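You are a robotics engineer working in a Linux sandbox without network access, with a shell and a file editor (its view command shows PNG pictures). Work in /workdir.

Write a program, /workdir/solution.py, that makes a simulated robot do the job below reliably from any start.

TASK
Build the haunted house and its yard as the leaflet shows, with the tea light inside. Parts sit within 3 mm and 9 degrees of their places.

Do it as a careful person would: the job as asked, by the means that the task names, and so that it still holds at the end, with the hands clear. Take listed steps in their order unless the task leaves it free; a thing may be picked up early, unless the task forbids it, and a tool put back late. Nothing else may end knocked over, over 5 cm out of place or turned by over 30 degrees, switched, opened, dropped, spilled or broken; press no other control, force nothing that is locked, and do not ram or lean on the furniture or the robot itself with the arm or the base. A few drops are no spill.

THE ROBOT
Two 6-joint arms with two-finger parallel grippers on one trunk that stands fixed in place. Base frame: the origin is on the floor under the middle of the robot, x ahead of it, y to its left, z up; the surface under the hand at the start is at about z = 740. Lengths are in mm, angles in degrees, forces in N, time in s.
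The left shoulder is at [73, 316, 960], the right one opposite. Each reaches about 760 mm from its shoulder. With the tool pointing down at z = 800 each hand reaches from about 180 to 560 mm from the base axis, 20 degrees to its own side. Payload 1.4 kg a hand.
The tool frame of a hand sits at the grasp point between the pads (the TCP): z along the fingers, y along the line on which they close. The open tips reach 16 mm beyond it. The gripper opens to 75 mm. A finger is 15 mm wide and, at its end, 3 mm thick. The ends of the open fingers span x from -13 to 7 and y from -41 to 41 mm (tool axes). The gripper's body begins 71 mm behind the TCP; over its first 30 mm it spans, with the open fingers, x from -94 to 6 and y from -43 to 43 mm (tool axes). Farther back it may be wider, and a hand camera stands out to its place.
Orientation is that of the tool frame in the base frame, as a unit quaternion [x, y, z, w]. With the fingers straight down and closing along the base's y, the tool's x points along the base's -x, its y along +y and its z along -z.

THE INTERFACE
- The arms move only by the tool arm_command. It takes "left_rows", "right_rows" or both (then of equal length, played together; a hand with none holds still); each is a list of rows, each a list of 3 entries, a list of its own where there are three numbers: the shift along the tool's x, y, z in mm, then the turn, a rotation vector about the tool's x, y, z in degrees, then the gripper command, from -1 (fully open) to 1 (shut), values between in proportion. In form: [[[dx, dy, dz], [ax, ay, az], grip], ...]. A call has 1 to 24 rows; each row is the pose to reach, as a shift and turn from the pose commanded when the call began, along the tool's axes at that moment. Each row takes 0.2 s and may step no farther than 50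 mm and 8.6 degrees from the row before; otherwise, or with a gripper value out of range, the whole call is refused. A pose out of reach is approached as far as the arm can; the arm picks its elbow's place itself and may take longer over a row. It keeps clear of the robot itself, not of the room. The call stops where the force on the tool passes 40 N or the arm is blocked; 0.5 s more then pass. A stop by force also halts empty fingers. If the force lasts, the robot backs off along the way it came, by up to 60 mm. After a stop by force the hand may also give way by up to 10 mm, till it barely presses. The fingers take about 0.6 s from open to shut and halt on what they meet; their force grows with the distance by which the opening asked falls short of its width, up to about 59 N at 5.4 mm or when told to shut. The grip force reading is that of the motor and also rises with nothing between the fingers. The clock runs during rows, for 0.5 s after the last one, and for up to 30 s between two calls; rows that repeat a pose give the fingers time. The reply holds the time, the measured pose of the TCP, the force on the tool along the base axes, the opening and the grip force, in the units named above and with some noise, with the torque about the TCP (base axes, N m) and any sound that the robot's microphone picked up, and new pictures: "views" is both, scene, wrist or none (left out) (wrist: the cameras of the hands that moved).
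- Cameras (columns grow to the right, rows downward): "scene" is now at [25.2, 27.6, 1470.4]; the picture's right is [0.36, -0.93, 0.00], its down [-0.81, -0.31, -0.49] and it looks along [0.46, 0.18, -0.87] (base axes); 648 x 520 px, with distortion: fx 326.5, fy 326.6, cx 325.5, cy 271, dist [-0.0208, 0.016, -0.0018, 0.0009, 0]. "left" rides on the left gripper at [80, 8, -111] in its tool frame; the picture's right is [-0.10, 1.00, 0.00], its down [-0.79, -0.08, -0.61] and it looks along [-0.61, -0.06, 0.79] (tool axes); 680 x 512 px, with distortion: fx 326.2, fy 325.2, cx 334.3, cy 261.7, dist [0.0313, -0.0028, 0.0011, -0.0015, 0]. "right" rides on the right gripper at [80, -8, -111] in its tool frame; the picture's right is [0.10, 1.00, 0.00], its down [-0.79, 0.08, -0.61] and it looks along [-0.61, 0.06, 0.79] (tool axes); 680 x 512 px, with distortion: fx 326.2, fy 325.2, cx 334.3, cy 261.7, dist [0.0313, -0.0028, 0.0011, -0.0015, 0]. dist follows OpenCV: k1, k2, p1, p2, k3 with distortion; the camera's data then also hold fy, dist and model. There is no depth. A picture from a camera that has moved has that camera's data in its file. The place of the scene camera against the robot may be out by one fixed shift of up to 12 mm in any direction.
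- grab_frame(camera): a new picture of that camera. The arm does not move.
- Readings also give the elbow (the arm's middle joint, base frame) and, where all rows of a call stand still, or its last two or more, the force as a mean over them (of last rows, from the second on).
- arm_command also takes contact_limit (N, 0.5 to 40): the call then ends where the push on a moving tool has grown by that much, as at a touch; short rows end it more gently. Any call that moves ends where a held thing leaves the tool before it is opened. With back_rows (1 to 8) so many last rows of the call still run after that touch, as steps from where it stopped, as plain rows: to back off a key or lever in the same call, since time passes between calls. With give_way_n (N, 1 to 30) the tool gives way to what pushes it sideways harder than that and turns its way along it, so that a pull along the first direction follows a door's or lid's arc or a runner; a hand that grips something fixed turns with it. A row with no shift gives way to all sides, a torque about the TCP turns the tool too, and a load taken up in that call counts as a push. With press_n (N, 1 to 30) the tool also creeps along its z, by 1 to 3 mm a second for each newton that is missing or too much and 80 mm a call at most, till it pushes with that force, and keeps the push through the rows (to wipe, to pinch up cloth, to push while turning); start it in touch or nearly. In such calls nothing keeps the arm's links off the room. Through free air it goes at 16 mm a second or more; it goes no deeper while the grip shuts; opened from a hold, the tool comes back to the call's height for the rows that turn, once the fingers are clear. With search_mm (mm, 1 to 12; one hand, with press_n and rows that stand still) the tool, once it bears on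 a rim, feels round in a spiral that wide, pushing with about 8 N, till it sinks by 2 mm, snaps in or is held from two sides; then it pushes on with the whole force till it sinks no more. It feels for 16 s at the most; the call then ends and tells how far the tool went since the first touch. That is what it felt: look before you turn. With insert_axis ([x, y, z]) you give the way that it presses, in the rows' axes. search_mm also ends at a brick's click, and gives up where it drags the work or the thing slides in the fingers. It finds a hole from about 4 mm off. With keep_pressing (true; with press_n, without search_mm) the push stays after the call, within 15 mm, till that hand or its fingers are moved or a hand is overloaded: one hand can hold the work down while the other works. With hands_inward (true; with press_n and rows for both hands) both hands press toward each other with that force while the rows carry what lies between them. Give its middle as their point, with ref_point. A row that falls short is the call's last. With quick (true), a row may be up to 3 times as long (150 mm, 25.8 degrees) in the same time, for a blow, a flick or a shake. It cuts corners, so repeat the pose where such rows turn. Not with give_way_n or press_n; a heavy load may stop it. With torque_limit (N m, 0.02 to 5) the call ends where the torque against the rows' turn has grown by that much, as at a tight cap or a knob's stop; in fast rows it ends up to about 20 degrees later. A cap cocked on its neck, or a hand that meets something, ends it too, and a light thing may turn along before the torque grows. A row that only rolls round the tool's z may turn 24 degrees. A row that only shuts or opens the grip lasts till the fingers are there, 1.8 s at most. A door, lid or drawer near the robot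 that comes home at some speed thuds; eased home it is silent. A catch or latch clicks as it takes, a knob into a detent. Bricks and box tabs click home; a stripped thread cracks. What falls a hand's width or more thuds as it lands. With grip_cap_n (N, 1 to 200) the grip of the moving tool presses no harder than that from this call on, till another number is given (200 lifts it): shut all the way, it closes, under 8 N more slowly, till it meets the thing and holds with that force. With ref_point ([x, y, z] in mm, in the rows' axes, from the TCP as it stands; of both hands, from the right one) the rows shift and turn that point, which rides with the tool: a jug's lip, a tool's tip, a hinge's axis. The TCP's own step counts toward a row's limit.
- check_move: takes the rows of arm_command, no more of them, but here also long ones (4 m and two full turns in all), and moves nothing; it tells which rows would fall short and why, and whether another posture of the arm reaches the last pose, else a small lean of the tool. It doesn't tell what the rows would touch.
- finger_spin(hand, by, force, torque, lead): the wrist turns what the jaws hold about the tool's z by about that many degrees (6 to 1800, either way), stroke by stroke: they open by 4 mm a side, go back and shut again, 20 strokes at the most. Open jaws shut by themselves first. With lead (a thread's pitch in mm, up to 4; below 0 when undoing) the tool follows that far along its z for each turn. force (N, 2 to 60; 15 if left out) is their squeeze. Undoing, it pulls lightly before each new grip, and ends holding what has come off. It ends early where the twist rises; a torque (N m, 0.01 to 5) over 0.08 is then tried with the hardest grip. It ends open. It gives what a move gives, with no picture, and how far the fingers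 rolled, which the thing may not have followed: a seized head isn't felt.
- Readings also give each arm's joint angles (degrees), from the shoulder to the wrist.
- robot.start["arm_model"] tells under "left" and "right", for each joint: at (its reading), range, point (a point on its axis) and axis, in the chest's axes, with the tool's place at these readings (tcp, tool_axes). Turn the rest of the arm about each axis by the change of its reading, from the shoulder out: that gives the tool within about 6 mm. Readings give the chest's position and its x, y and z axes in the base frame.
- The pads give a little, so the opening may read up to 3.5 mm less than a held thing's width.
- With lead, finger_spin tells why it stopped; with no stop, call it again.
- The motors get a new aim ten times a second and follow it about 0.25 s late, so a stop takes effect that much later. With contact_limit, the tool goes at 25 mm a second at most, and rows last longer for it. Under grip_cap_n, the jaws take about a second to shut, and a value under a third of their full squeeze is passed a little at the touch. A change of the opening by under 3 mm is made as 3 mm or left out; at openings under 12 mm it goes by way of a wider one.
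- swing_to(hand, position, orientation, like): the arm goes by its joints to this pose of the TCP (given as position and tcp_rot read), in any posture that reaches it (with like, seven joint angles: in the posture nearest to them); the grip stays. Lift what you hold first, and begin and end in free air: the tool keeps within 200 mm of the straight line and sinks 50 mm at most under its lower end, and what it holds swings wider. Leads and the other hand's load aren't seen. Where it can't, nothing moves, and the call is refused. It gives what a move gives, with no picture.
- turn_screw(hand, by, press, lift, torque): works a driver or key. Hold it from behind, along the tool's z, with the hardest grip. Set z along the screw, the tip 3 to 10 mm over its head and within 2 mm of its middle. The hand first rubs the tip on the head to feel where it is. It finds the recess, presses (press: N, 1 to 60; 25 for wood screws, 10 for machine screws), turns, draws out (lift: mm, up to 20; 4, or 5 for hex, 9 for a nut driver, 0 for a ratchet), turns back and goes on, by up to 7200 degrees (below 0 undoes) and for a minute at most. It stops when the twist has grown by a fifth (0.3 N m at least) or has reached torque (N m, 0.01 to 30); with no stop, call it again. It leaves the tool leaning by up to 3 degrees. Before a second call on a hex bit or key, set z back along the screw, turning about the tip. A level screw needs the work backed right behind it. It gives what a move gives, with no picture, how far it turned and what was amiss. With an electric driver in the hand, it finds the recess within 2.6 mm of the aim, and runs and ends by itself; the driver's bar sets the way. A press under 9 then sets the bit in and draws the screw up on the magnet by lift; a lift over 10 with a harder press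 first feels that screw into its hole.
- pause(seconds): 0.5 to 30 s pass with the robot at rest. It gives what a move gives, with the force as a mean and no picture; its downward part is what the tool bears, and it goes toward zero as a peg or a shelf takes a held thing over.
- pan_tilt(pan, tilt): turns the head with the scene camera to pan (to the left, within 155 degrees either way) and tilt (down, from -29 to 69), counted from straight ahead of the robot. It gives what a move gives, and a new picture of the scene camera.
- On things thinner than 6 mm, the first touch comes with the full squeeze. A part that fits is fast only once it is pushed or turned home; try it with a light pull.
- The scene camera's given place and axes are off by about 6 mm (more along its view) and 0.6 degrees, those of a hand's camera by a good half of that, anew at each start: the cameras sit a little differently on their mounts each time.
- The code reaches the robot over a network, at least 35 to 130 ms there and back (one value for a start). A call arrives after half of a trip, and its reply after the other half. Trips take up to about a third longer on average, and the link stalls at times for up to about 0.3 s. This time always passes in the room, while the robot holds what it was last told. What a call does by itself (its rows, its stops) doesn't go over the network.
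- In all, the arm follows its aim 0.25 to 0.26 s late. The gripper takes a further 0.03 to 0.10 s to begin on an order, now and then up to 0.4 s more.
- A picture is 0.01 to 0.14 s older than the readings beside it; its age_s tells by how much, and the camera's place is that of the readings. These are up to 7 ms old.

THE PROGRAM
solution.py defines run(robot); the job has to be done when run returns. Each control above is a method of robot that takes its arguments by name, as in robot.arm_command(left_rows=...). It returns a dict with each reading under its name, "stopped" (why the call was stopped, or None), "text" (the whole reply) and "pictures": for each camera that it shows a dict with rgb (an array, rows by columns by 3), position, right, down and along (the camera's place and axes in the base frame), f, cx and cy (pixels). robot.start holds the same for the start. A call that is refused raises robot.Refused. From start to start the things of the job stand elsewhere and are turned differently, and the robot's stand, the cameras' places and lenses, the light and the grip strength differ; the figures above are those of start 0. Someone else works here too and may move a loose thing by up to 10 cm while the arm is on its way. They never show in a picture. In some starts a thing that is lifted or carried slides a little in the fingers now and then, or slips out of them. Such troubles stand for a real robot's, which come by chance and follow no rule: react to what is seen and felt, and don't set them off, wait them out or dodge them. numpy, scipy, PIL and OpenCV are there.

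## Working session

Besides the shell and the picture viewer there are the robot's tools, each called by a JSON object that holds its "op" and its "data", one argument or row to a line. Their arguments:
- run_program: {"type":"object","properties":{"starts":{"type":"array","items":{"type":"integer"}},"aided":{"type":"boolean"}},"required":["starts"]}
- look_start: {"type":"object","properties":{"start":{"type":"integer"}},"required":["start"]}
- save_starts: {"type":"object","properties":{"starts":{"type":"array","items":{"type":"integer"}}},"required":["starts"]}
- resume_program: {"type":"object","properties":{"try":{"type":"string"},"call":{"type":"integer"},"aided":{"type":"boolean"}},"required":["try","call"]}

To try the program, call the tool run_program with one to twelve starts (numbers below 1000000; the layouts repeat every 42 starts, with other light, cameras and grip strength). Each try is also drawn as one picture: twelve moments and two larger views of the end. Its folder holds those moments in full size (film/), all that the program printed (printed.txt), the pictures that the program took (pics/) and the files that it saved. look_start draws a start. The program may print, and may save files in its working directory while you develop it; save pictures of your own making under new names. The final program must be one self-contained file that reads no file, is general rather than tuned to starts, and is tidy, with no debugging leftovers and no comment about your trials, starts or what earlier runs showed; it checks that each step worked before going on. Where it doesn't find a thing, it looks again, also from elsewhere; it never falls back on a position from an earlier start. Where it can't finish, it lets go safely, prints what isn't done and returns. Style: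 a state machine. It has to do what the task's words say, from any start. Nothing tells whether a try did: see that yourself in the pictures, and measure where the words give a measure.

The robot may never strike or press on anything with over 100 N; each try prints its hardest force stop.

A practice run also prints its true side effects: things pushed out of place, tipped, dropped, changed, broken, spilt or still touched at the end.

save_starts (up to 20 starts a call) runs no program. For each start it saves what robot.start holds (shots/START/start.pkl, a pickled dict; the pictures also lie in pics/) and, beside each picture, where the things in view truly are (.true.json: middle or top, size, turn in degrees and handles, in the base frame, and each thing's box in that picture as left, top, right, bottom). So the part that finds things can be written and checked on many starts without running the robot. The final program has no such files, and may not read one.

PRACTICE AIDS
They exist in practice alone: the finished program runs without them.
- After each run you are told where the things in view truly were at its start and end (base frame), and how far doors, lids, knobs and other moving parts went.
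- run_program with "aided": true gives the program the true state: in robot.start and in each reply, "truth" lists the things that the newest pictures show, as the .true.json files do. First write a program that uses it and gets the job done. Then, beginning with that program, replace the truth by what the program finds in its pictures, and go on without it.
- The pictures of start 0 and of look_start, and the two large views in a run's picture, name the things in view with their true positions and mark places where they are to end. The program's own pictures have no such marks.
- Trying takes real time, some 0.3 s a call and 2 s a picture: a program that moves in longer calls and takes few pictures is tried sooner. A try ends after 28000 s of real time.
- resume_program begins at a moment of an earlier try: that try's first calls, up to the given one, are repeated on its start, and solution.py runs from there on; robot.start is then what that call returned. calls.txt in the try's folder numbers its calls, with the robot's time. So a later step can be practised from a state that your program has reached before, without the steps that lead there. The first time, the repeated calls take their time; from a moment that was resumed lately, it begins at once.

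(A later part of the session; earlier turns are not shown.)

View /workdir/tmp/g0.png

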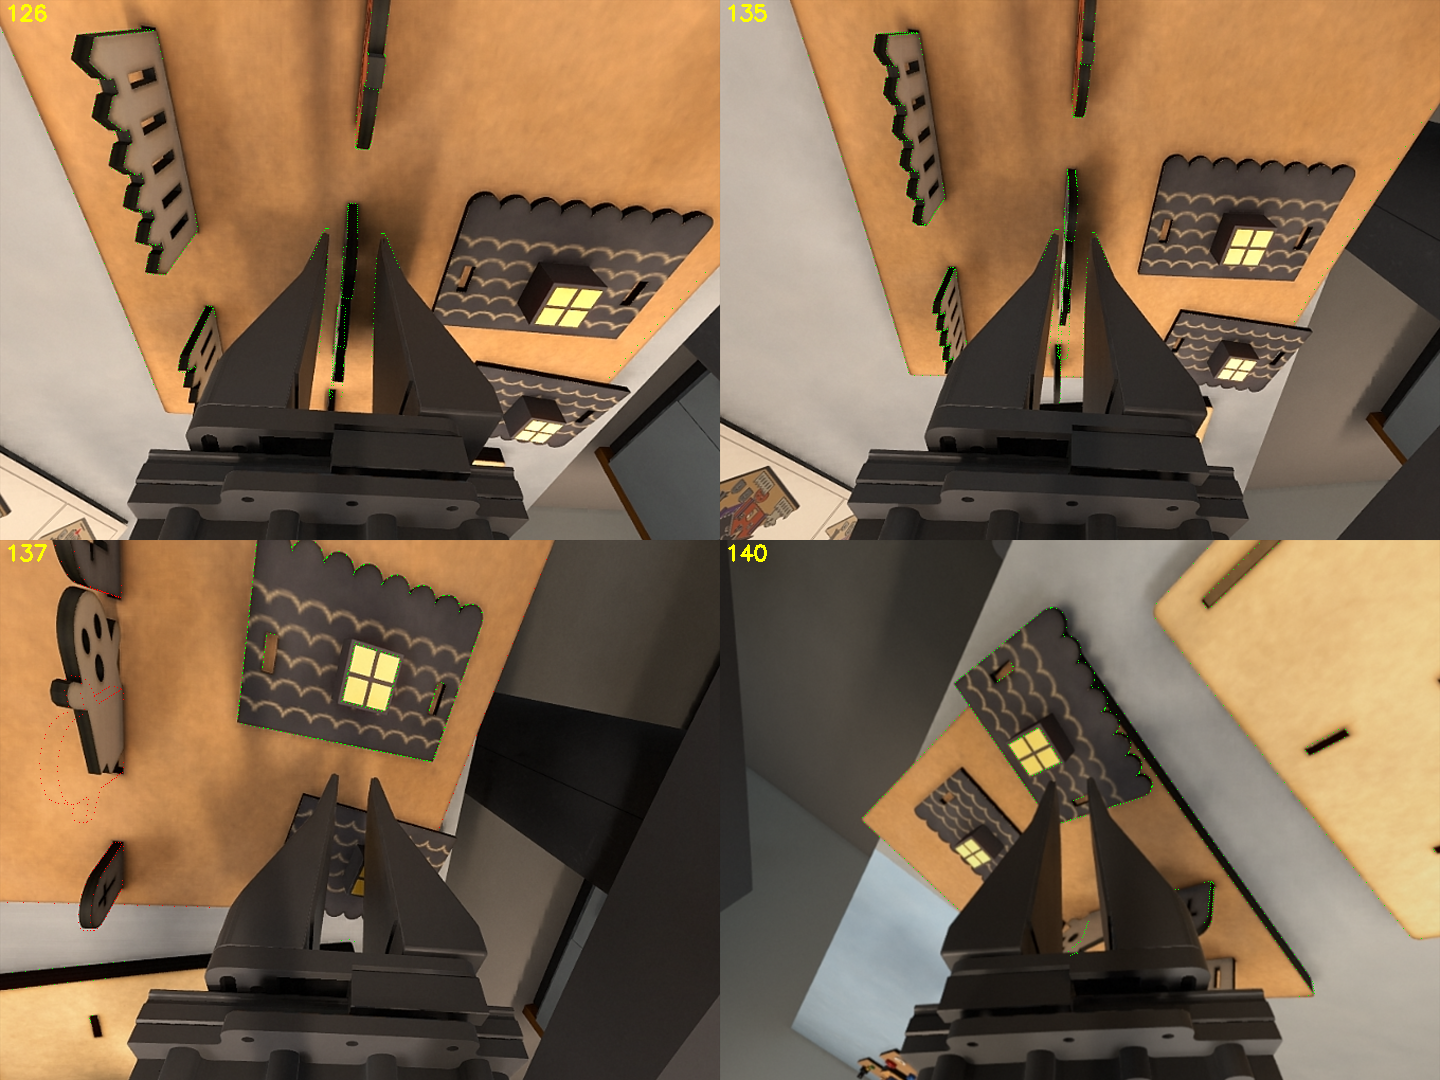

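```bash
cd /workdir; ls; ls dev dev/src; wc -l dev/src/*.py; cat solution.py | head -30
```

```text
dev
pics
runs
shots
solution.py
start0
tmp
dev:
__pycache__
arm0.py
basefit.py
basegeo.npy
build.sh
calfit.py
core.py
dr.py
e1.py
e2.py
e3.py
ed.py
exp.py
exp_hook.py
exp_roof.py
exptab.py
f1.py
f2.py
fake.py
fence.py
final_042.py
fing.py
fing2.py
fing3.py
flat.py
flat2.py
flat3.py
flat4.py
flips.py
fric.py
fric2.py
fric3.py
gl.py
h_doubt.py
harness.py
hk.py
hk2.py
hooks.py
hov.py
ia.py
ins.py
jumps.py
kin.py
kinfit.py
laps.py
lay
lay.py
lg
load.py
m1.py
m10.py
m11.py
m12.py
m13.py
m14.py
m2.py
m20.py
m21.py
m22.py
m3.py
m4.py
m5.py
m6.py
m7.py
m8.py
m9.py
mont.py
mount_left.npy
mount_right.npy
o1.py
ortho.py
plan.py
pre.pkl
q4.py
q4b.py
q4c.py
q4d.py
q4e.py
q4f.py
reach.py
reach2.py
reach3.py
replay.py
runs.py
sec.py
shapes.py
show.py
smoke.py
src
src_bak_020
src_bak_021
src_bak_022
src_bak_024
src_bak_025
src_bak_026
src_bak_027
src_bak_030
src_bak_031
src_bak_035
src_bak_036
src_bak_037
src_bak_039
src_bak_042
src_bak_049
steps.py
stub.py
t_cal.py
t_drift.py
t_force.py
t_gab.py
t_grid.py
t_grid2.py
t_lag.py
t_noway.py
t_noway2.py
t_off.py
t_pinch.py
t_post.py
t_rows.py
t_scene.py
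t_sight.py
t_sight2.py
t_sightstat.py
t_slip.py
t_stretch.py
t_surv.py
t_true.py
t_way.py
t_way2.py
t_wrist.py
t_zero.py
vis0.py
why.py

dev/src:
10_geometry.py
20_models.py
25_bodies.py
28_kit.py
30_belief.py
35_room.py
40_vision.py
45_eyes.py
50_moving.py
60_planning.py
65_finding.py
70_skills.py
80_job.py
   179 dev/src/10_geometry.py
   175 dev/src/20_models.py
    96 dev/src/25_bodies.py
   134 dev/src/28_kit.py
   161 dev/src/30_belief.py
   199 dev/src/35_room.py
   202 dev/src/40_vision.py
   156 dev/src/45_eyes.py
   156 dev/src/50_moving.py
   346 dev/src/60_planning.py
   224 dev/src/65_finding.py
   444 dev/src/70_skills.py
   267 dev/src/80_job.py
  2739 total
import sys; sys.path.insert(0,'/workdir/dev')
from harness import *
def run(robot):
    drive(robot, None, 1650)
```

```bash
cd /workdir; cat dev/lg; grep -n "" runs/050_start733/log.txt | awk 'length<260' | sed -n 1,400p | grep -iE "ridge|GLANCE|fail|again" | head -120
```

```text
#!/usr/bin/env python3
"""lg RUN [a b] [-f fits] [-m moves] [-t truth] [-c cands] [-g regex]"""
import sys,re,glob
A=sys.argv[1:]; g=None
if '-g' in A: i=A.index('-g'); g=A[i+1]; del A[i:i+2]
fl=''.join(a[1:] for a in A if a[0]=='-'); A=[a for a in A if a[0]!='-']
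run=sorted(glob.glob(f'/workdir/runs/{A[0]}'))[-1]; a,b=(int(A[1]),int(A[2])) if len(A)>2 else (0,99999)
for l in open(run+'/log.txt'):
    m=re.match(r' *([\d.]+) #(\d+)( +)(.*)',l)
    if not m: print(l.rstrip()); continue
    t,n,ind,s=m.groups(); n=int(n)
    if not a<=n<=b: continue
    if g: 
        if not re.search(g,s): continue
    elif s.startswith('('):
        if 'c' not in fl: continue
    elif s.startswith('TRUTH'):
        if 't' not in fl: continue
    elif re.match(r'. .*: (ok|NO) ',s):
        if 'f' not in fl and ': NO' not in s or 'fingers: ok' in s: continue
    elif re.match(r'[lr] \S+<',s):
        if 'm' not in fl: continue
        s=re.sub(r' rows (\d+)',r'x\1',s)
        if 'F' not in fl: s=re.sub(r' F \[.*?\]','',s)
        if 'l' not in fl: s=re.sub(r' lag \[.*?\]','',s)
    elif s.startswith('at '):
        if 'a' not in fl: continue
    print(f'{float(t):.0f}#{n}',s.strip()[:170])
210:  87.9 #49   GLANCE land tea light aim [0.0 -2.0] read [-1.3 -1.4 -5.0] seen [-1.2 -0.9 -4.6] state [-1.2 -0.7 6.3 -8.7 -0.4 0.0]
220:  91.8 #52   GLANCE press_home tea light aim [0.0 -2.0] read [-0.6 1.0 -5.4] seen [-0.4 0.8 -4.9] state [-0.3 0.8 3.2 -0.4 -0.5 0.1]
293: 126.8 #78   GLANCE land left wall aim [0.0 -2.0] read [-2.2 -2.5 -1.5] seen [-4.7 -3.1 -0.1] state [-4.7 3.0 8.2 16.4 0.3 0.1]
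308: 133.2 #85   GLANCE land left wall aim [2.8 -1.3] read [-1.6 -1.8 -0.4] seen [-5.0 -2.7 -0.3] state [-5.0 2.7 8.0 16.2 0.4 -0.1]
323: 139.4 #92   GLANCE land left wall aim [4.5 -0.9] read [-1.1 -1.7 -0.8] seen [-4.0 -2.2 -0.4] state [-3.9 2.1 7.9 16.1 0.3 -0.1]
338: 145.4 #99   GLANCE land left wall aim [4.5 -1.0] read [2.2 -1.6 1.2] seen [-3.8 -2.4 -0.3] state [-3.7 2.3 8.0 16.1 0.1 -0.1]
339: 145.4 #99   INSERT left wall left slot manner -1 FAIL 25s
364: 154.6 #110   GLANCE land left wall aim [4.5 -0.9] read [-2.8 -2.0 -0.6] seen [-4.5 -2.3 -0.3] state [-4.5 2.3 7.9 16.2 0.3 -0.1]
379: 160.8 #117   GLANCE land left wall aim [4.5 -1.0] read [-1.5 -2.2 -0.6] seen [-5.3 -2.7 -0.5] state [-5.2 2.6 7.8 16.3 0.8 -0.5]
393: 166.8 #124   GLANCE land left wall aim [4.5 -0.8] read [-3.7 -1.9 -0.8] seen [-5.8 -2.0 -0.4] state [-5.8 1.9 7.8 16.1 0.7 -0.3]
```

```bash
cd /workdir/dev; cat src/70_skills.py
```

```text
# --------------------------------------------------------------------------
# Skills: taking hold, measuring what is held, fitting it, letting go
# --------------------------------------------------------------------------

IN_FINGERS = np.array([0.7, 0.2, 0.7, 0.3, 0.7, 0.3])  # doubt about a held piece, in the tool's axes
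SLIPS = np.array([1.0, 0, 1.0, 0, 1.5, 0])  # how it may slide there
SEATED, LAID = [0.3, 0.3, 0.15, 0.6, 0.2, 0.4], [1.5, 1.5, 0.3, 0.3, 0.3, 1.5]
NUDGED = np.array([1.0, 1.0, 0, 0, 0, 0.5])
FLEX, PAD_GIVE = [0.1, 0.15, 0.2, 0.6, 0.6, 0.5], [0.5, 0.3, 0.5, 1.0, 0.7, 0.7]  # under a push, unseen by the motors
LANDING = np.array([0, -2.0])  # where a leading edge is set down: along its joint, and across it toward the far wall
SLIP_ON_SLOPE, SUNK = 2.4, -1.5  # how far it slips downhill as it lands; how deep it is once it has hooked in
SOFT_GRIP, FULL_GRIP, MOST_STALLS = 25, 200, 8


def rubbing(phase, force):
    """A sideways force that goes round a figure of eight once while the phase goes from 0 to 1."""
    return force * np.array([0.6 * math.sin(4 * math.pi * phase), math.sin(2 * math.pi * phase), 0])


class Hand:
    """One hand at work on one thing."""

    def __init__(self, finder, side, name, grasp):
        self.finder, self.belief, self.arms, self.eyes = finder, finder.belief, finder.arms, finder.eyes
        self.side, self.name, self.grasp = side, name, grasp
        self.watched_from = []  # the directions from which the other hand has looked at the held piece

    def holds(self):
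        return self.belief.things[self.name].parent == self.side

    def grips(self):
        return abs(self.belief.arms[self.side].opening + 1 - self.grasp.width) < 1.8 + 0.07 * self.grasp.width

    def check_grip(self):
        if not self.grips():
            raise Trouble(f"the {self.name} is not between the fingers")

    def tool_for(self, pose):
        """Where the tool is when the held piece is at this pose."""
        return pose @ inv(self.belief.local(self.name))

    def ways_out(self, tool, axis, lean):
        """The ways in reach from a grasp to free air, along the fingers and then up: cost, lack of room and poses."""
        room, opening = Room(self.belief), (1 - self.arms.grips[self.side]) * FULL_OPENING / 2
        for back, up in itertools.product((0, 18, BACK_OFF, 45, 60, 85), (0, 25, 50, 80, 110)):
            corner = tool @ shift(z=-back) @ turn(axis, lean)
            way = [corner, shift(z=up) @ corner]
            postures = self.belief.postures(self.side, np.array([drawn_in(self.side, pose, 3) for pose in way]))
            spare, stretch = self.belief.slack(self.side, postures).min(), max(0.0, EASY_ELBOW + 4 - postures[:, 2].min())
            if back + up > 30 and spare > 0:
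                passed = np.array(between(tool, corner, 12) + between(*way, 12))
                free = room.clearance(self.side, passed, opening, alone=True)
                lack = stretch + 1.5 * max(0.0, 18 - free[-1]) + 6 * max(0.0, 2.5 - spare)
                effort = math.hypot(back, up) / 8 + 1.2 * up / 50 + abs(lean) * (0.6 if back else 3)
                yield effort + lack - 5 * min(free.min(), 4), lack, way

    def way_out(self, tool):
        """The best of them; the hand leans on its way only where room or reach is lacking."""
        ways = list(self.ways_out(tool, 0, 0))
        for angle in (4, 9):
            if not ways or min(ways, key=lambda entry: entry[0])[1] > 3:
                ways += [way for axis in (0, 1) for lean in (angle, -angle) for way in self.ways_out(tool, axis, lean)]
        if not ways:
            raise NoRoute(f"no way to or from the {self.name}")
        return min(ways, key=lambda entry: entry[0])[2]

    @property
    def carrier(self):
        """The board that the thing stands in, or the loose thing itself."""
        return self.belief.things[self.name].parent or self.name

    def sight(self):
        """Find the thing and its board in the hand's own picture; gives the carrier's fit."""
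        picture = self.eyes.take(self.side)
        self.eyes.fingers(picture)
        if self.carrier in LOOSE:
            self.finder.boards_in(picture)
        fit = self.eyes.find(picture, self.carrier, LOOSE_MOVES if self.carrier in LOOSE else BOARD_MOVES, without=self.name)
        if fit and self.carrier != self.name:
            (self.eyes.find if self.name in LOOSE else self.eyes.find_standing)(picture, self.name)
        return fit

    def take_hold(self, lean):
        def grip():
            return self.belief.pose(self.name) @ turn(0, lean) @ self.grasp.pose

        self.arms.set_opening(self.side, jaw_gap(self.grasp, True))
        planned = grip()
        corner, start = self.way_out(planned)
        self.arms.go(self.side, start, [corner, planned])
        if not self.sight():
            raise Missing(self.carrier)
        if gap(planned, grip())[0] > 12:
            raise Trouble(f"the {self.name} has moved")
        in_line, corner, planned = grip() @ inv(planned) @ np.array([start, corner, planned])
        with suppress(NoRoute):
            self.arms.settle(self.side, in_line, (9.0, 2.0, 9.0), tries=2)
        self.arms.slide(self.side, corner, planned)
        fit = self.sight()
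        if fit is not None and fit.share < 0.35 or gap(planned, grip())[0] > 9:
            self.arms.slide(self.side, corner, start)
            raise Missing(self.carrier)
        if gap(self.belief.pose(self.side), grip())[0] < 18:
            self.arms.settle(self.side, grip(), (2.0, 0.9, 2.0))
        if gap(self.belief.pose(self.side), grip())[0] > 10:
            self.arms.slide(self.side, corner, start)
            raise Trouble(f"the hand is held up at the {self.name}")
        self.arms.jaws(self.side, 0, grip_cap_n=SOFT_GRIP if self.name == "tea light" else FULL_GRIP)
        self.check_grip()

    def attach(self):
        """The pads have centred the piece and set it square between them."""
        off = untwist(inv(self.belief.pose(self.side)) @ self.belief.pose(self.name) @ self.grasp.pose)
        self.belief.put(self.name, self.side, twist(off * (1, 0, 1, 0, 1, 0)) @ inv(self.grasp.pose), [0] * 6)
        self.belief.loosen(self.name, IN_FINGERS, self.grasp.pose)

    def board_stays(self, board):
        fit = self.eyes.thing(self.eyes.take(self.side), board)
        return fit is None or fit.share > 0.45

    def draw_out(self, spot, depth):
        """Lift the piece straight out of its joint, rocking it if it binds. Tells whether it came; else it is put back."""
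        start, piece = self.belief.pose(self.side), self.belief.pose(self.name)
        up = (self.belief.pose(spot.board) @ spot.place)[:3, 2] if spot.board else np.array([0, 0, 1.0])

        def rise(height):
            self.arms.slide(self.side, shift(*height * up) @ start, step=6)
            self.check_grip()
            return (self.belief.pose(self.side) - start)[:3, 3] @ up

        for sideways in (0, 0.8, 1.5):
            if sideways:
                self.arms.play(self.side, [self.arms.bearing(
                    self.side, shift(*part * depth * up) @ start, piece[:3, :3] @ rubbing(2 * part, sideways) + 1.5 * up,
                    piece[:3, 3]) for part in np.linspace(0, 1, 24)])
            short = depth + HOVER - rise(depth + HOVER)
            doubtful = spot.joint == "slot" and depth > 5 and short > 1.5
            if spot.joint == "flat" or short < 5.3 and (not doubtful or self.board_stays(spot.board)):
                return True
            if rise(0) > 4.5:  # it had come out, and now stands on the board
                rise(depth + HOVER)
                return True
        return False

    def get_clear(self, spot):
        """Lift the piece off a joint, if it is still at it."""
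        if spot.board:
            x, y, z = (inv(self.belief.pose(spot.board) @ spot.place) @ self.belief.pose(self.name))[:3, 3]
            if math.hypot(x, y) < 15 and z < spot.stroke + 6:
                self.draw_out(spot, spot.stroke - z)

    def set_down(self):
        """Lower the piece onto whatever is under it, and let go."""
        tools = np.array([shift(z=-depth) @ self.belief.pose(self.side) for depth in range(0, 400, 4)])
        self.arms.slide(self.side, tools[np.argmax(Room(self.belief).clearance(self.side, tools) < 2)])
        self.let_go()
        self.belief.attach(self.name, None, LAID)
        self.withdraw()

    def let_go(self):
        self.arms.relax(self.side)
        self.arms.jaws(self.side, jaw_gap(self.grasp, False), grip_cap_n=FULL_GRIP)

    def withdraw(self):
        self.arms.slide(self.side, *self.way_out(self.belief.pose(self.side)), step=12)

    def leave(self, spot, pose):
        """Let go of the piece, which sits at a spot, and draw the hand back."""
        self.let_go()
        if spot.joint == "flat":
            pose = self.belief.pose(self.name)
            self.belief.put(self.name, None, flat(*pose[:2, 3], TOP, heading(pose)), LAID)
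        else:
            self.belief.put(self.name, spot.board, pose, SEATED)
        self.withdraw()

    def drag(self, board, goal):
        """Slide a board over the table."""
        here, riders = self.belief.pose(board), Room(self.belief).lying_on(board)
        hold, pull = inv(here) @ self.belief.pose(self.side), unit(goal[:3, 3] - here[:3, 3])
        force = (2.0 if board == "base" else 4.0) * pull + (0, 0, 0.7)
        self.arms.play(self.side, [self.arms.bearing(self.side, pose @ hold, force, pose[:3, 3])
                                   for pose in [here] + between(here, goal, 10, 2.5)])
        short = (goal @ hold - self.belief.pose(self.side))[:2, 3]
        if 4 < norm(short) < 20:
            with suppress(NoRoute):
                self.arms.play(self.side, ramp(self.arms.aims[self.side], shift(*short) @ self.arms.aims[self.side], 3))
        self.let_go()
        moved = self.belief.pose(self.side) @ inv(hold)
        self.belief.put(board, None, flat(*moved[:2, 3], TOP, heading(moved)), [2.5, 2.5, 0.1, 0.05, 0.05, 1.5])
        for name in riders:
            self.belief.put(name, None, self.belief.pose(board) @ inv(here) @ self.belief.pose(name), LOOSE_MOVES)
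        self.withdraw()


class Fitting:
    """A held piece is fitted at a spot, watched by the other hand's camera."""

    def __init__(self, hand, spot, pose, manner):
        self.hand, self.spot, self.pose, self.manner = hand, spot, pose, manner
        self.belief, self.arms, self.eyes = hand.belief, hand.arms, hand.eyes
        self.side, self.name, self.watcher = hand.side, hand.name, None
        self.edge, self.draw, self.lean = hooking(spot.joint, manner) if manner else (np.zeros(3), 1, 0.0)
        self.aim = (LANDING + (SLIP_ON_SLOPE * pose[2, 0], 0)) * bool(manner)
        self.dipped = -0.6 if spot.joint == "slot" else SUNK

    def seat(self):
        """Where the piece is to end; a cross-lap follows the pieces that it goes onto."""
        belief, mouth, offset = self.belief, self.pose @ shift(z=self.spot.stroke), np.zeros(3)
        for mate in self.spot.mates:
            moved = inv(mouth) @ belief.local(mate) @ inv(belief.things[mate].nominal) @ mouth
            offset[:2] += np.clip(moved[:2, 3], -2.5, 2.5) / len(self.spot.mates)
        if self.name == "bat":  # a push on the ridge's outer end would lever it up
            offset[1] += 0.8 * self.pose[1, 1]
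        return belief.pose(self.spot.board) @ self.pose @ shift(*offset)

    def state(self):
        """The piece's offsets and turns from its seat."""
        return untwist(inv(self.seat()) @ self.belief.pose(self.name))

    def tool(self, relative):
        return self.hand.tool_for(self.seat() @ relative)

    def leaning(self, along, across, height, lean=90.0):
        """The piece's pose with its leading edge so far from the joint's mouth."""
        return shift(z=self.spot.stroke) @ leaning(self.edge, np.clip(self.lean, -lean, lean), (along, across * self.draw, height))

    def leading(self, state):
        """How far the leading edge is from the joint's mouth."""
        return (apply(twist(state), [self.edge])[0] - self.edge - (0, 0, self.spot.stroke)) * (1, self.draw, 1)

    def engaged(self):
        """Whether the piece is so deep in a cross-lap that it might take its mates along if it were drawn out."""
        state = self.state()
        return self.spot.joint == "lap" and state[2] < self.spot.stroke / 2 - 3 and norm(state[:2]) < 9

    def push(self, relative, press, sideways=(0, 0, 0), point=(0, 0, 0), way=(0, 0, 0)):
        """The command that holds the piece at a pose and has it push; on a slope, it presses more downward than inward."""
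        seat = self.seat()
        force = seat[:3, :3] @ sideways - press * unit(seat[:3, 2] + (0, 0, 1))
        return self.arms.bearing(self.side, self.tool(relative), force, apply(seat @ relative, [point])[0], seat[:3, :3] @ way)

    def bear(self, across, press, pull, way):
        """The command under which the leading edge, so far across from where it is, presses and pulls on its way."""
        axes = self.seat()[:3, :3] * (1, self.draw, 1)
        move = shift(*across * axes[:, 1])
        return self.arms.bearing(self.side, move @ self.belief.pose(self.side), axes @ (0, pull, -press),
                                 apply(move @ self.belief.pose(self.name), [self.edge])[0], axes @ way)

    def arrive(self):
        self.arms.go(self.side, self.tool(self.leaning(*self.aim, HOVER)), [self.tool(np.eye(4))])
        self.hand.check_grip()

    def post_watcher(self):
        """The other hand goes where it sees the piece's face and the board from a new side, clear of all that is to come."""
        def direction(tool):
            return unit((tool @ camera_mount(other))[:3, 3] - middle)

        other, piece, seated = OTHER[self.side], self.belief.pose(self.name), self.tool(np.eye(4))
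        busy = np.array([self.belief.pose(self.side), seated, seated @ shift(z=-60), shift(z=70) @ seated])
        middle = apply(np.array([piece, self.seat()]), SKINS[kind_of(self.name)]).mean((0, 1))
        views = self.eyes.best_views(other, middle, [self.name, self.name, self.spot.board], (160, 360),
                                     facing=None if self.name in LOOSE else piece[:3, 1])
        views.sort(key=lambda view: any(direction(view) @ old > 0.96 for old in self.hand.watched_from))
        self.watcher = None
        for view in views[:8]:
            if Room(self.belief).suppose(other, view).from_other_arm(self.side, busy).min() > 10:
                try:
                    self.arms.travel(other, self.arms.posture_for(other, view))
                    self.watcher = other
                    self.hand.watched_from.append(direction(view))
                    return
                except NoRoute:
                    continue

    def look(self):
        """Pictures of the piece and its joint; tells by how many cameras the board and the piece were seen."""
        seen = Counter()
        for camera in filter(None, (self.watcher, self.side)):
            picture = self.eyes.take(camera)
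            slips = 6 * SLIPS if camera == self.watcher or self.name in ROOFS else None
            seen["board"] += bool(self.eyes.find(picture, self.spot.board, BOARD_MOVES))
            for mate in self.spot.mates:
                self.eyes.find(picture, mate)
            seen[camera] += bool(self.eyes.find(picture, self.name, slips, self.hand.grasp.pose))
        return seen

    def measure(self, from_elsewhere):
        """Make sure of where the piece sits in the fingers and where its joint is."""
        self.belief.loosen(self.name, SLIPS, self.hand.grasp.pose)
        self.belief.loosen(self.spot.board, NUDGED)
        for attempt in range(3):
            if attempt or from_elsewhere or self.watcher is None:
                self.post_watcher()
            seen = self.look()
            if seen["board"] and (seen[self.watcher] or seen[self.side] and (attempt or self.name in LOOSE)):
                return
        if not seen["board"]:
            raise Missing(self.spot.board)

    def glance(self):
        """The state as the cameras show it while the piece is pressed, and arm and pads have given a little."""
        belief, board = self.belief, self.spot.board
        pictures = [self.eyes.take(camera) for camera in (self.watcher, self.side) if camera]
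        belief.loosen(board, 0.7 * NUDGED)
        for picture in pictures[:-1]:
            self.eyes.find(picture, board, BOARD_MOVES)
        unstrained = belief.x.copy(), belief.P.copy()
        belief.loosen((self.side, "wobble"), FLEX)
        belief.loosen(self.name, PAD_GIVE, self.hand.grasp.pose)
        self.eyes.find(pictures[-1], board)
        for picture in pictures:
            self.eyes.find(picture, self.name, 6 * SLIPS if picture.camera == self.watcher else None, self.hand.grasp.pose)
        state = self.state()
        belief.x, belief.P = unstrained
        return state

    def hover(self, relative, tolerance):
        self.arms.slide(self.side, self.tool(relative))
        self.arms.settle(self.side, self.tool(relative), tolerance, self.belief.local(self.name) @ shift(*self.edge), 3)

    def follow(self, *legs):
        """Go through commands, each reached in its number of rows. They may lie beyond the arm's reach."""
        aims = [self.arms.aims[self.side]]
        for aim, rows in legs:
            aims += ramp(aims[-1], aim, rows)
        with suppress(NoRoute):
            self.arms.play(self.side, aims[1:])
        self.hand.check_grip()

    def wiggle(self, relative, press, sideways):
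        """Press, and rub round."""
        self.follow(*((self.push(relative @ turn(2, 0.9 * math.cos(6 * math.pi * phase)), press, rubbing(phase, sideways)), 1)
                      for phase in np.linspace(0, 1, 13)))

    def sweep(self, height, first):
        """Slide the piece's foot to and fro across its slot, first so far, under a light press."""
        self.follow(*((self.push(shift(0, way, height), press, (0, 1.7 * way, 0), way=(0, 3 * way, -1)), rows)
                      for way, press, rows in ((0, 1.3, 2), (first, 1.3, 5), (-first, 1.3, 9), (0, self.press, 4))))

    def land(self):
        """Set the leading edge down in the joint's mouth; gives its height. If it misses, lift it and aim off."""
        for highest in (1.5, 1.5, 2.5, 2.5):
            self.hover(self.leaning(*self.aim, 3.5), (1.3, 1.3, 2.0))
            self.arms.slide(self.side, self.tool(self.leaning(*self.aim, -2.7)), step=2.5)
            along, across, height = self.leading(self.glance())
            landed = abs(along) < 1.45 and -3.7 < across < -0.3 and height < highest
            if landed or height < self.dipped and abs(along) < 2.0 and across < 1.2:
                return height
            lag = self.leading(self.state())[:2] - self.aim
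            self.aim = np.clip(self.aim - 0.75 * ((along, across) - LANDING - 0.4 * lag), LANDING - 4.5, LANDING + 4.5)
        return None

    def hook(self, height):
        """Draw the leading edge, lightly pressed, against the joint's far wall; tells whether it has caught there."""
        down, onward = (0, 0, -3), (0, 3, 1.5)
        for pull in (1.2, 2.0, 2.8):
            if height < SUNK:
                break
            before, drawn = self.leading(self.state())[2], self.bear(2.5, 1.1, pull, onward)
            self.follow((self.bear(0, 1.2, 0, down), 2), (drawn, 4), (drawn, 1), (self.bear(2.5, 2.6, pull / 2, down), 3))
            along, across, height = (0, 0, -3) if self.leading(self.state())[2] < before - 2.2 else self.leading(self.glance())
            if abs(along) > 2.7 or across > 3:
                return False
            if self.spot.joint == "slot" and across > -1.1:  # a slot is too narrow for a leaning edge to sink far
                return across < 1.5
        return height < self.dipped

    def right(self):
        """Turn the piece upright about its leading edge."""
        pull = np.array([0, 1.3 * self.draw, 0])
        self.follow((self.push(self.leaning(0, 0.3, -2.5), 2.2, pull, self.edge), 2),
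                    (self.push(self.leaning(0, 0.3, -4, 3.0), 2.7, pull / 2, self.edge), 6), (self.push(np.eye(4), self.press), 4))

    def lower(self):
        """Lower the piece in short steps; where it is held up, centre it anew, or rub it in."""
        stroke, stalls = self.spot.stroke, 0
        if not self.engaged():
            self.hover(shift(z=stroke + 4), (0.9, 0.7, 2.5))
        while self.state()[2] > 1.5:
            wanted = max(self.state()[2] - 9, -2.0)
            self.arms.slide(self.side, self.tool(shift(z=wanted)), step=5)
            self.hand.check_grip()
            _, across, height = self.state()[:3]
            if height < 1.5 or height < wanted + 3.5 and abs(across) < 3.2:
                continue
            stalls, (_, across, seen) = stalls + 1, self.glance()[:3]
            if seen < 1.6 or stalls > MOST_STALLS:
                return seen < 1.6
            if self.name in GABLES and seen < TAB + 2.5 and stalls % 2:
                self.sweep(height, -math.copysign(0.85 + 0.15 * stalls, across))
            elif seen < stroke - 4 and (seen < TAB + 2.5 and abs(across) < 2.5 or stalls % 3 == 0):
                self.wiggle(shift(z=height), self.press, 0.3 * self.press + 0.35 * min(stalls, 4))
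            else:
                eased = shift(z=height + np.clip(abs(across), 3, 6))
                self.hover(eased, 9.0)
                self.belief.loosen(self.spot.board, NUDGED)
                self.look()
                self.hover(eased, (0.6, 0.6, 2.5))
        return True

    @property
    def press(self):
        return 1.5 if self.name == "bat" else 2.8

    def press_home(self):
        """Rub the piece down till it is seen to be home."""
        highest, widest = {"recess": (5.5, 4.0), "flat": (3.0, 8.0)}.get(self.spot.joint, (1.6, 3.0))
        for sideways in (0.4, 0.6, 0):
            seen = self.glance()
            missed = self.manner and seen[2] > self.spot.stroke - 1 and (self.spot.joint != "slot" or norm(seen[:2]) > 1.8)
            if seen[2] < highest or not sideways or missed:
                return seen[2] < highest and norm(seen[:2]) < widest
            self.wiggle(np.eye(4), self.press, sideways * self.press)

    def insert(self):
        """Tells whether the piece went home."""
        if self.spot.joint == "flat":
            self.arms.slide(self.side, self.tool(np.eye(4)), step=5)
            self.follow((self.push(np.eye(4), self.press), 4))
        elif self.manner:
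            height = self.land()
            if height is None or not self.hook(height):
                return False
            self.right()
        elif not self.lower():
            return False
        return self.press_home()

    def back_out(self):
        """Take the piece off its joint, upright and centred so that it does not bind; tells whether it came.

        Deep in a cross-lap it is only eased.
        """
        height = self.state()[2]
        if self.engaged():
            self.arms.slide(self.side, self.tool(shift(z=height + 2)))
            return True
        if height < self.spot.stroke - 2.5:
            self.arms.slide(self.side, self.tool(shift(z=height)))
        if not self.hand.draw_out(self.spot, max(self.spot.stroke - self.state()[2], -9)):
            return False
        self.arms.slide(self.side, self.tool(self.leaning(*self.aim, HOVER)))
        return True
```

```bash
cd /workdir/dev; cat src/80_job.py
```

```text
# --------------------------------------------------------------------------
# The job, as a state machine
# --------------------------------------------------------------------------

MOST_TROUBLES, MOST_FITTINGS, MOST_INSPECTIONS = 8, 3, 3


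class State(Enum):
    SURVEY = auto()
    CALIBRATE = auto()
    EXAMINE = auto()
    ARRANGE = auto()
    PLAN = auto()
    PICK = auto()
    CARRY = auto()
    FIT = auto()
    RELEASE = auto()
    CHECK = auto()
    RECOVER = auto()
    RETRIEVE = auto()
    INSPECT = auto()
    FINISH = auto()
    END = auto()


class Job:
    def __init__(self, robot):
        rng = np.random.default_rng(1)
        self.robot, self.belief = robot, Belief()
        self.arms, self.eyes = Arms(robot, self.belief, rng), Eyes(robot, self.belief, rng)
        self.finder = Finder(robot, self.belief, self.arms, self.eyes)
        self.spots = STOCK | {name: LYING for name in LOOSE}
        self.planner = Planner(self.belief, self.spots)
        self.todo, self.undone = list(LEAFLET), []
        self.missing, self.unexamined, self.uncalibrated = list(SEARCHES), set(LOOSE), list(SIDE)
        self.arranged, self.inspections = False, 0
        self.troubles, self.tried = Counter(), {name: [] for name in LEAFLET}
        self.slide = self.hop = self.hand = self.fitting = self.trouble = None
        self.misfits = []  # the spots and manners in which the held piece has not gone in

    def run(self):
        state = State.SURVEY
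        while state is not State.END:
            state = self.step(state)
        self.report()

    def report(self):
        if self.undone + self.todo:
            print("Not done:", ", ".join(self.undone + self.todo))
        else:
            print("The haunted house and its yard are built.")

    def step(self, state):
        try:
            return getattr(self, state.name.lower())()
        except (Trouble, self.robot.Refused, ValueError) as trouble:
            print(f"{state.name.lower()}: {trouble}")
            self.trouble = trouble
            blamed = trouble.name if isinstance(trouble, Missing) and trouble.name in LOOSE else self.current()
            self.troubles[blamed] += 1
            if self.troubles[blamed] > MOST_TROUBLES + 4:
                return State.END if state is State.FINISH else State.FINISH
            return State.RECOVER

    def current(self):
        return self.todo[0] if self.todo else None

    def holding(self):
        return self.hand is not None and self.hand.holds()

    def give_up(self, name):
        """Leave a piece out, and with it those that rest on it."""
        if name in self.todo:
            self.todo.remove(name)
            self.undone.append(name)
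        for other in (other for other, spot in LEAFLET.items() if name in spot.mates):
            self.give_up(other)

    def write_off(self, name):
        print("not found:", name)
        self.belief.put(name, None, NOWHERE, [0] * 6)
        self.give_up(name)

    def survey(self):
        hopeless = [name for name in self.missing if name in LOOSE and self.troubles[name] >= MOST_TROUBLES]
        self.unexamined |= set(self.missing) & set(LOOSE)
        lost = self.finder.survey([name for name in self.missing if name not in hopeless])
        if set(lost) & set(BOARDS):
            print("not found:", ", ".join(lost))
            return State.FINISH
        for name in lost + hopeless:
            self.write_off(name)
        self.missing = []
        return State.CALIBRATE

    def calibrate(self):
        while self.uncalibrated:
            self.finder.calibrate(self.uncalibrated[0])
            self.uncalibrated.pop(0)
        return State.EXAMINE

    def examine(self):
        """Look closely at the loose things that have been moved, or may have been."""
        lying = set(self.planner.lying())
        if lying - self.unexamined:
            self.unexamined |= self.finder.strayed(lying - self.unexamined)
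        for name in sorted(self.unexamined & lying):
            self.finder.examine(name)
            self.unexamined.discard(name)
        if self.holding():
            return State.CARRY
        return State.PLAN if self.arranged else State.ARRANGE

    def arrange(self):
        """Draw the base, or a rack, nearer where the arms could not do the rest well."""
        rest = self.todo, self.finder.front
        self.slide = self.slide or self.planner.rack_slide(*rest) or self.planner.base_slide(*rest)
        if self.slide is None:
            self.arranged = True
            return State.PLAN
        for name in self.planner.swept(self.slide):
            self.hop = self.planner.next_hop(name, self.tried[name], aside=True)
            return State.PICK
        slide, self.slide = self.slide, None
        handle = self.planner.handle(slide)
        if handle is None:
            raise NoWay(f"no way to hold the {slide.board}")
        self.hand = Hand(self.finder, handle.start.hand, handle.start.name, handle.start.grasps[handle.index])
        self.hand.take_hold(0)
        self.planner.slid[slide.board] += 1
        self.unexamined.update(Room(self.belief).lying_on(slide.board))
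        self.hand.drag(slide.board, slide.goal)
        if not self.hand.sight():
            raise Missing(slide.board)
        return State.EXAMINE

    def plan(self):
        if self.troubles[self.current()] >= MOST_TROUBLES:
            self.give_up(self.current())
        if not self.todo:
            return State.INSPECT
        if self.spots[self.current()] is LEAFLET[self.current()] and self.finder.confirm(self.current()):
            self.todo.remove(self.current())
            return State.PLAN
        self.slide = self.planner.rack_slide(self.todo, self.finder.front)
        if self.slide:
            return State.ARRANGE
        name = self.planner.in_the_way(self.current())
        self.hop = self.planner.next_hop(name or self.current(), self.tried[name or self.current()], aside=bool(name))
        return State.PICK

    def pick(self):
        start, index = self.hop.start, self.hop.index
        self.hand = Hand(self.finder, start.hand, start.name, start.grasps[index])
        self.fitting, self.misfits = None, []
        self.tried[start.name].append((start.hand, index))
        self.hand.take_hold(start.manner(index))
        place = self.belief.things[start.name].nominal
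        self.hand.attach()
        if self.spots[start.name] is LEAFLET[start.name] and start.spot.joint == "lap":
            self.fitting = Fitting(self.hand, LEAFLET[start.name], place, 0)
            if self.fitting.engaged():
                return State.FIT
        if not self.hand.draw_out(start.spot, start.spot.stroke):
            self.hand.leave(start.spot, place)
            raise Trouble(f"the {start.name} binds")
        return State.CARRY

    def carry(self):
        end, manner = self.planner.end_for(self.hop, self.misfits)
        self.fitting = Fitting(self.hand, end.spot, end.pose, manner)
        self.fitting.arrive()
        return State.FIT

    def fit(self):
        fitting = self.fitting
        for attempt in range(MOST_FITTINGS):
            fitting.measure(from_elsewhere=attempt > 1)
            if fitting.insert() or not fitting.back_out():
                return State.RELEASE
        self.misfits.append((fitting.spot, fitting.manner))
        if fitting.spot.joint != "pegs":
            self.unexamined.update(self.planner.lying())
        raise Trouble(f"the {fitting.name} does not go in")

    def release(self):
        self.spots[self.hand.name] = self.fitting.spot
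        self.hand.leave(self.fitting.spot, self.fitting.pose)
        return State.CHECK

    def check(self):
        name, fitting = self.hand.name, self.fitting
        if fitting.spot.joint == "flat":
            self.unexamined.add(name)
            return State.EXAMINE
        if not self.finder.confirm(name, [camera for camera in (fitting.watcher, fitting.side) if camera]):
            self.belief.loosen(name, LOOSE_IN_PLACE)
            raise Trouble(f"the {name} does not sit in its place")
        if fitting.spot is LEAFLET[name]:
            self.todo.remove(name)
        return State.EXAMINE

    def recover(self):
        """Get the hand free, and go on from what the trouble has left."""
        if isinstance(self.trouble, NoRoute) and self.hand is not None:
            with suppress(NoRoute):
                self.arms.park(OTHER[self.hand.side])
        if self.holding() and not self.hand.grips():
            return State.RETRIEVE
        if self.holding() and self.fitting and self.fitting.engaged():
            return State.RELEASE
        if self.holding():
            self.hand.get_clear(self.fitting.spot if self.fitting else self.hop.start.spot)
        elif self.hand is not None and self.arms.grips[self.hand.side] == 1:
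            self.hand.let_go()
            self.hand.withdraw()
        if isinstance(self.trouble, NoRoute):
            self.arms.park_both()
        if isinstance(self.trouble, NoWay):
            self.arranged, self.slide = False, None
            if self.troubles[self.current()] > 1:
                self.missing = self.planner.lying()
        if isinstance(self.trouble, Missing):
            self.missing = [name for name in SEARCHES if name == self.trouble.name or name in self.missing]
            self.arranged &= self.trouble.name != "base"
        return State.SURVEY if self.missing else State.CALIBRATE

    def retrieve(self):
        """Find a piece that has slipped from the fingers: in the joint that it was over, or else on the table."""
        name, last = self.hand.name, self.belief.pose(self.hand.name)
        self.belief.attach(name, None, LOOSE_IN_PLACE)
        self.hand.let_go()
        self.hand.withdraw()
        for station in filter(None, (self.hop.start, self.fitting)):
            spot = station.spot
            if spot.board and gap(self.belief.pose(spot.board) @ station.pose, last)[0] < spot.stroke + 30:
                self.belief.put(name, spot.board, station.pose, SEATED)
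                if self.finder.confirm(name):
                    self.spots[name] = self.spots[name] if station is self.hop.start else spot
                    return State.PLAN
        self.spots[name] = LYING
        if name in LOOSE:
            self.belief.put(name, None, flat(*last[:2, 3], TOP, 0), LOOSE_MOVES)
            self.missing.append(name)
            return State.SURVEY
        self.write_off(name)
        return State.PLAN

    def inspect(self):
        """Look over the whole work; a piece that has come out of its place is fitted anew, unless others rest on it."""
        self.inspections += 1
        built = [name for name in LEAFLET if name not in self.undone]
        for name in self.finder.displaced(built):
            covered = name == "tea light" or any(name in LEAFLET[other].mates for other in built)
            self.belief.loosen(name, LOOSE_IN_PLACE)
            (self.undone if covered or self.inspections >= MOST_INSPECTIONS else self.todo).append(name)
        return State.PLAN if self.todo else State.FINISH

    def finish(self):
        if self.holding():
            self.hand.set_down()
        self.arms.park_both()
        return State.END


def run(robot):
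    Job(robot).run()
```

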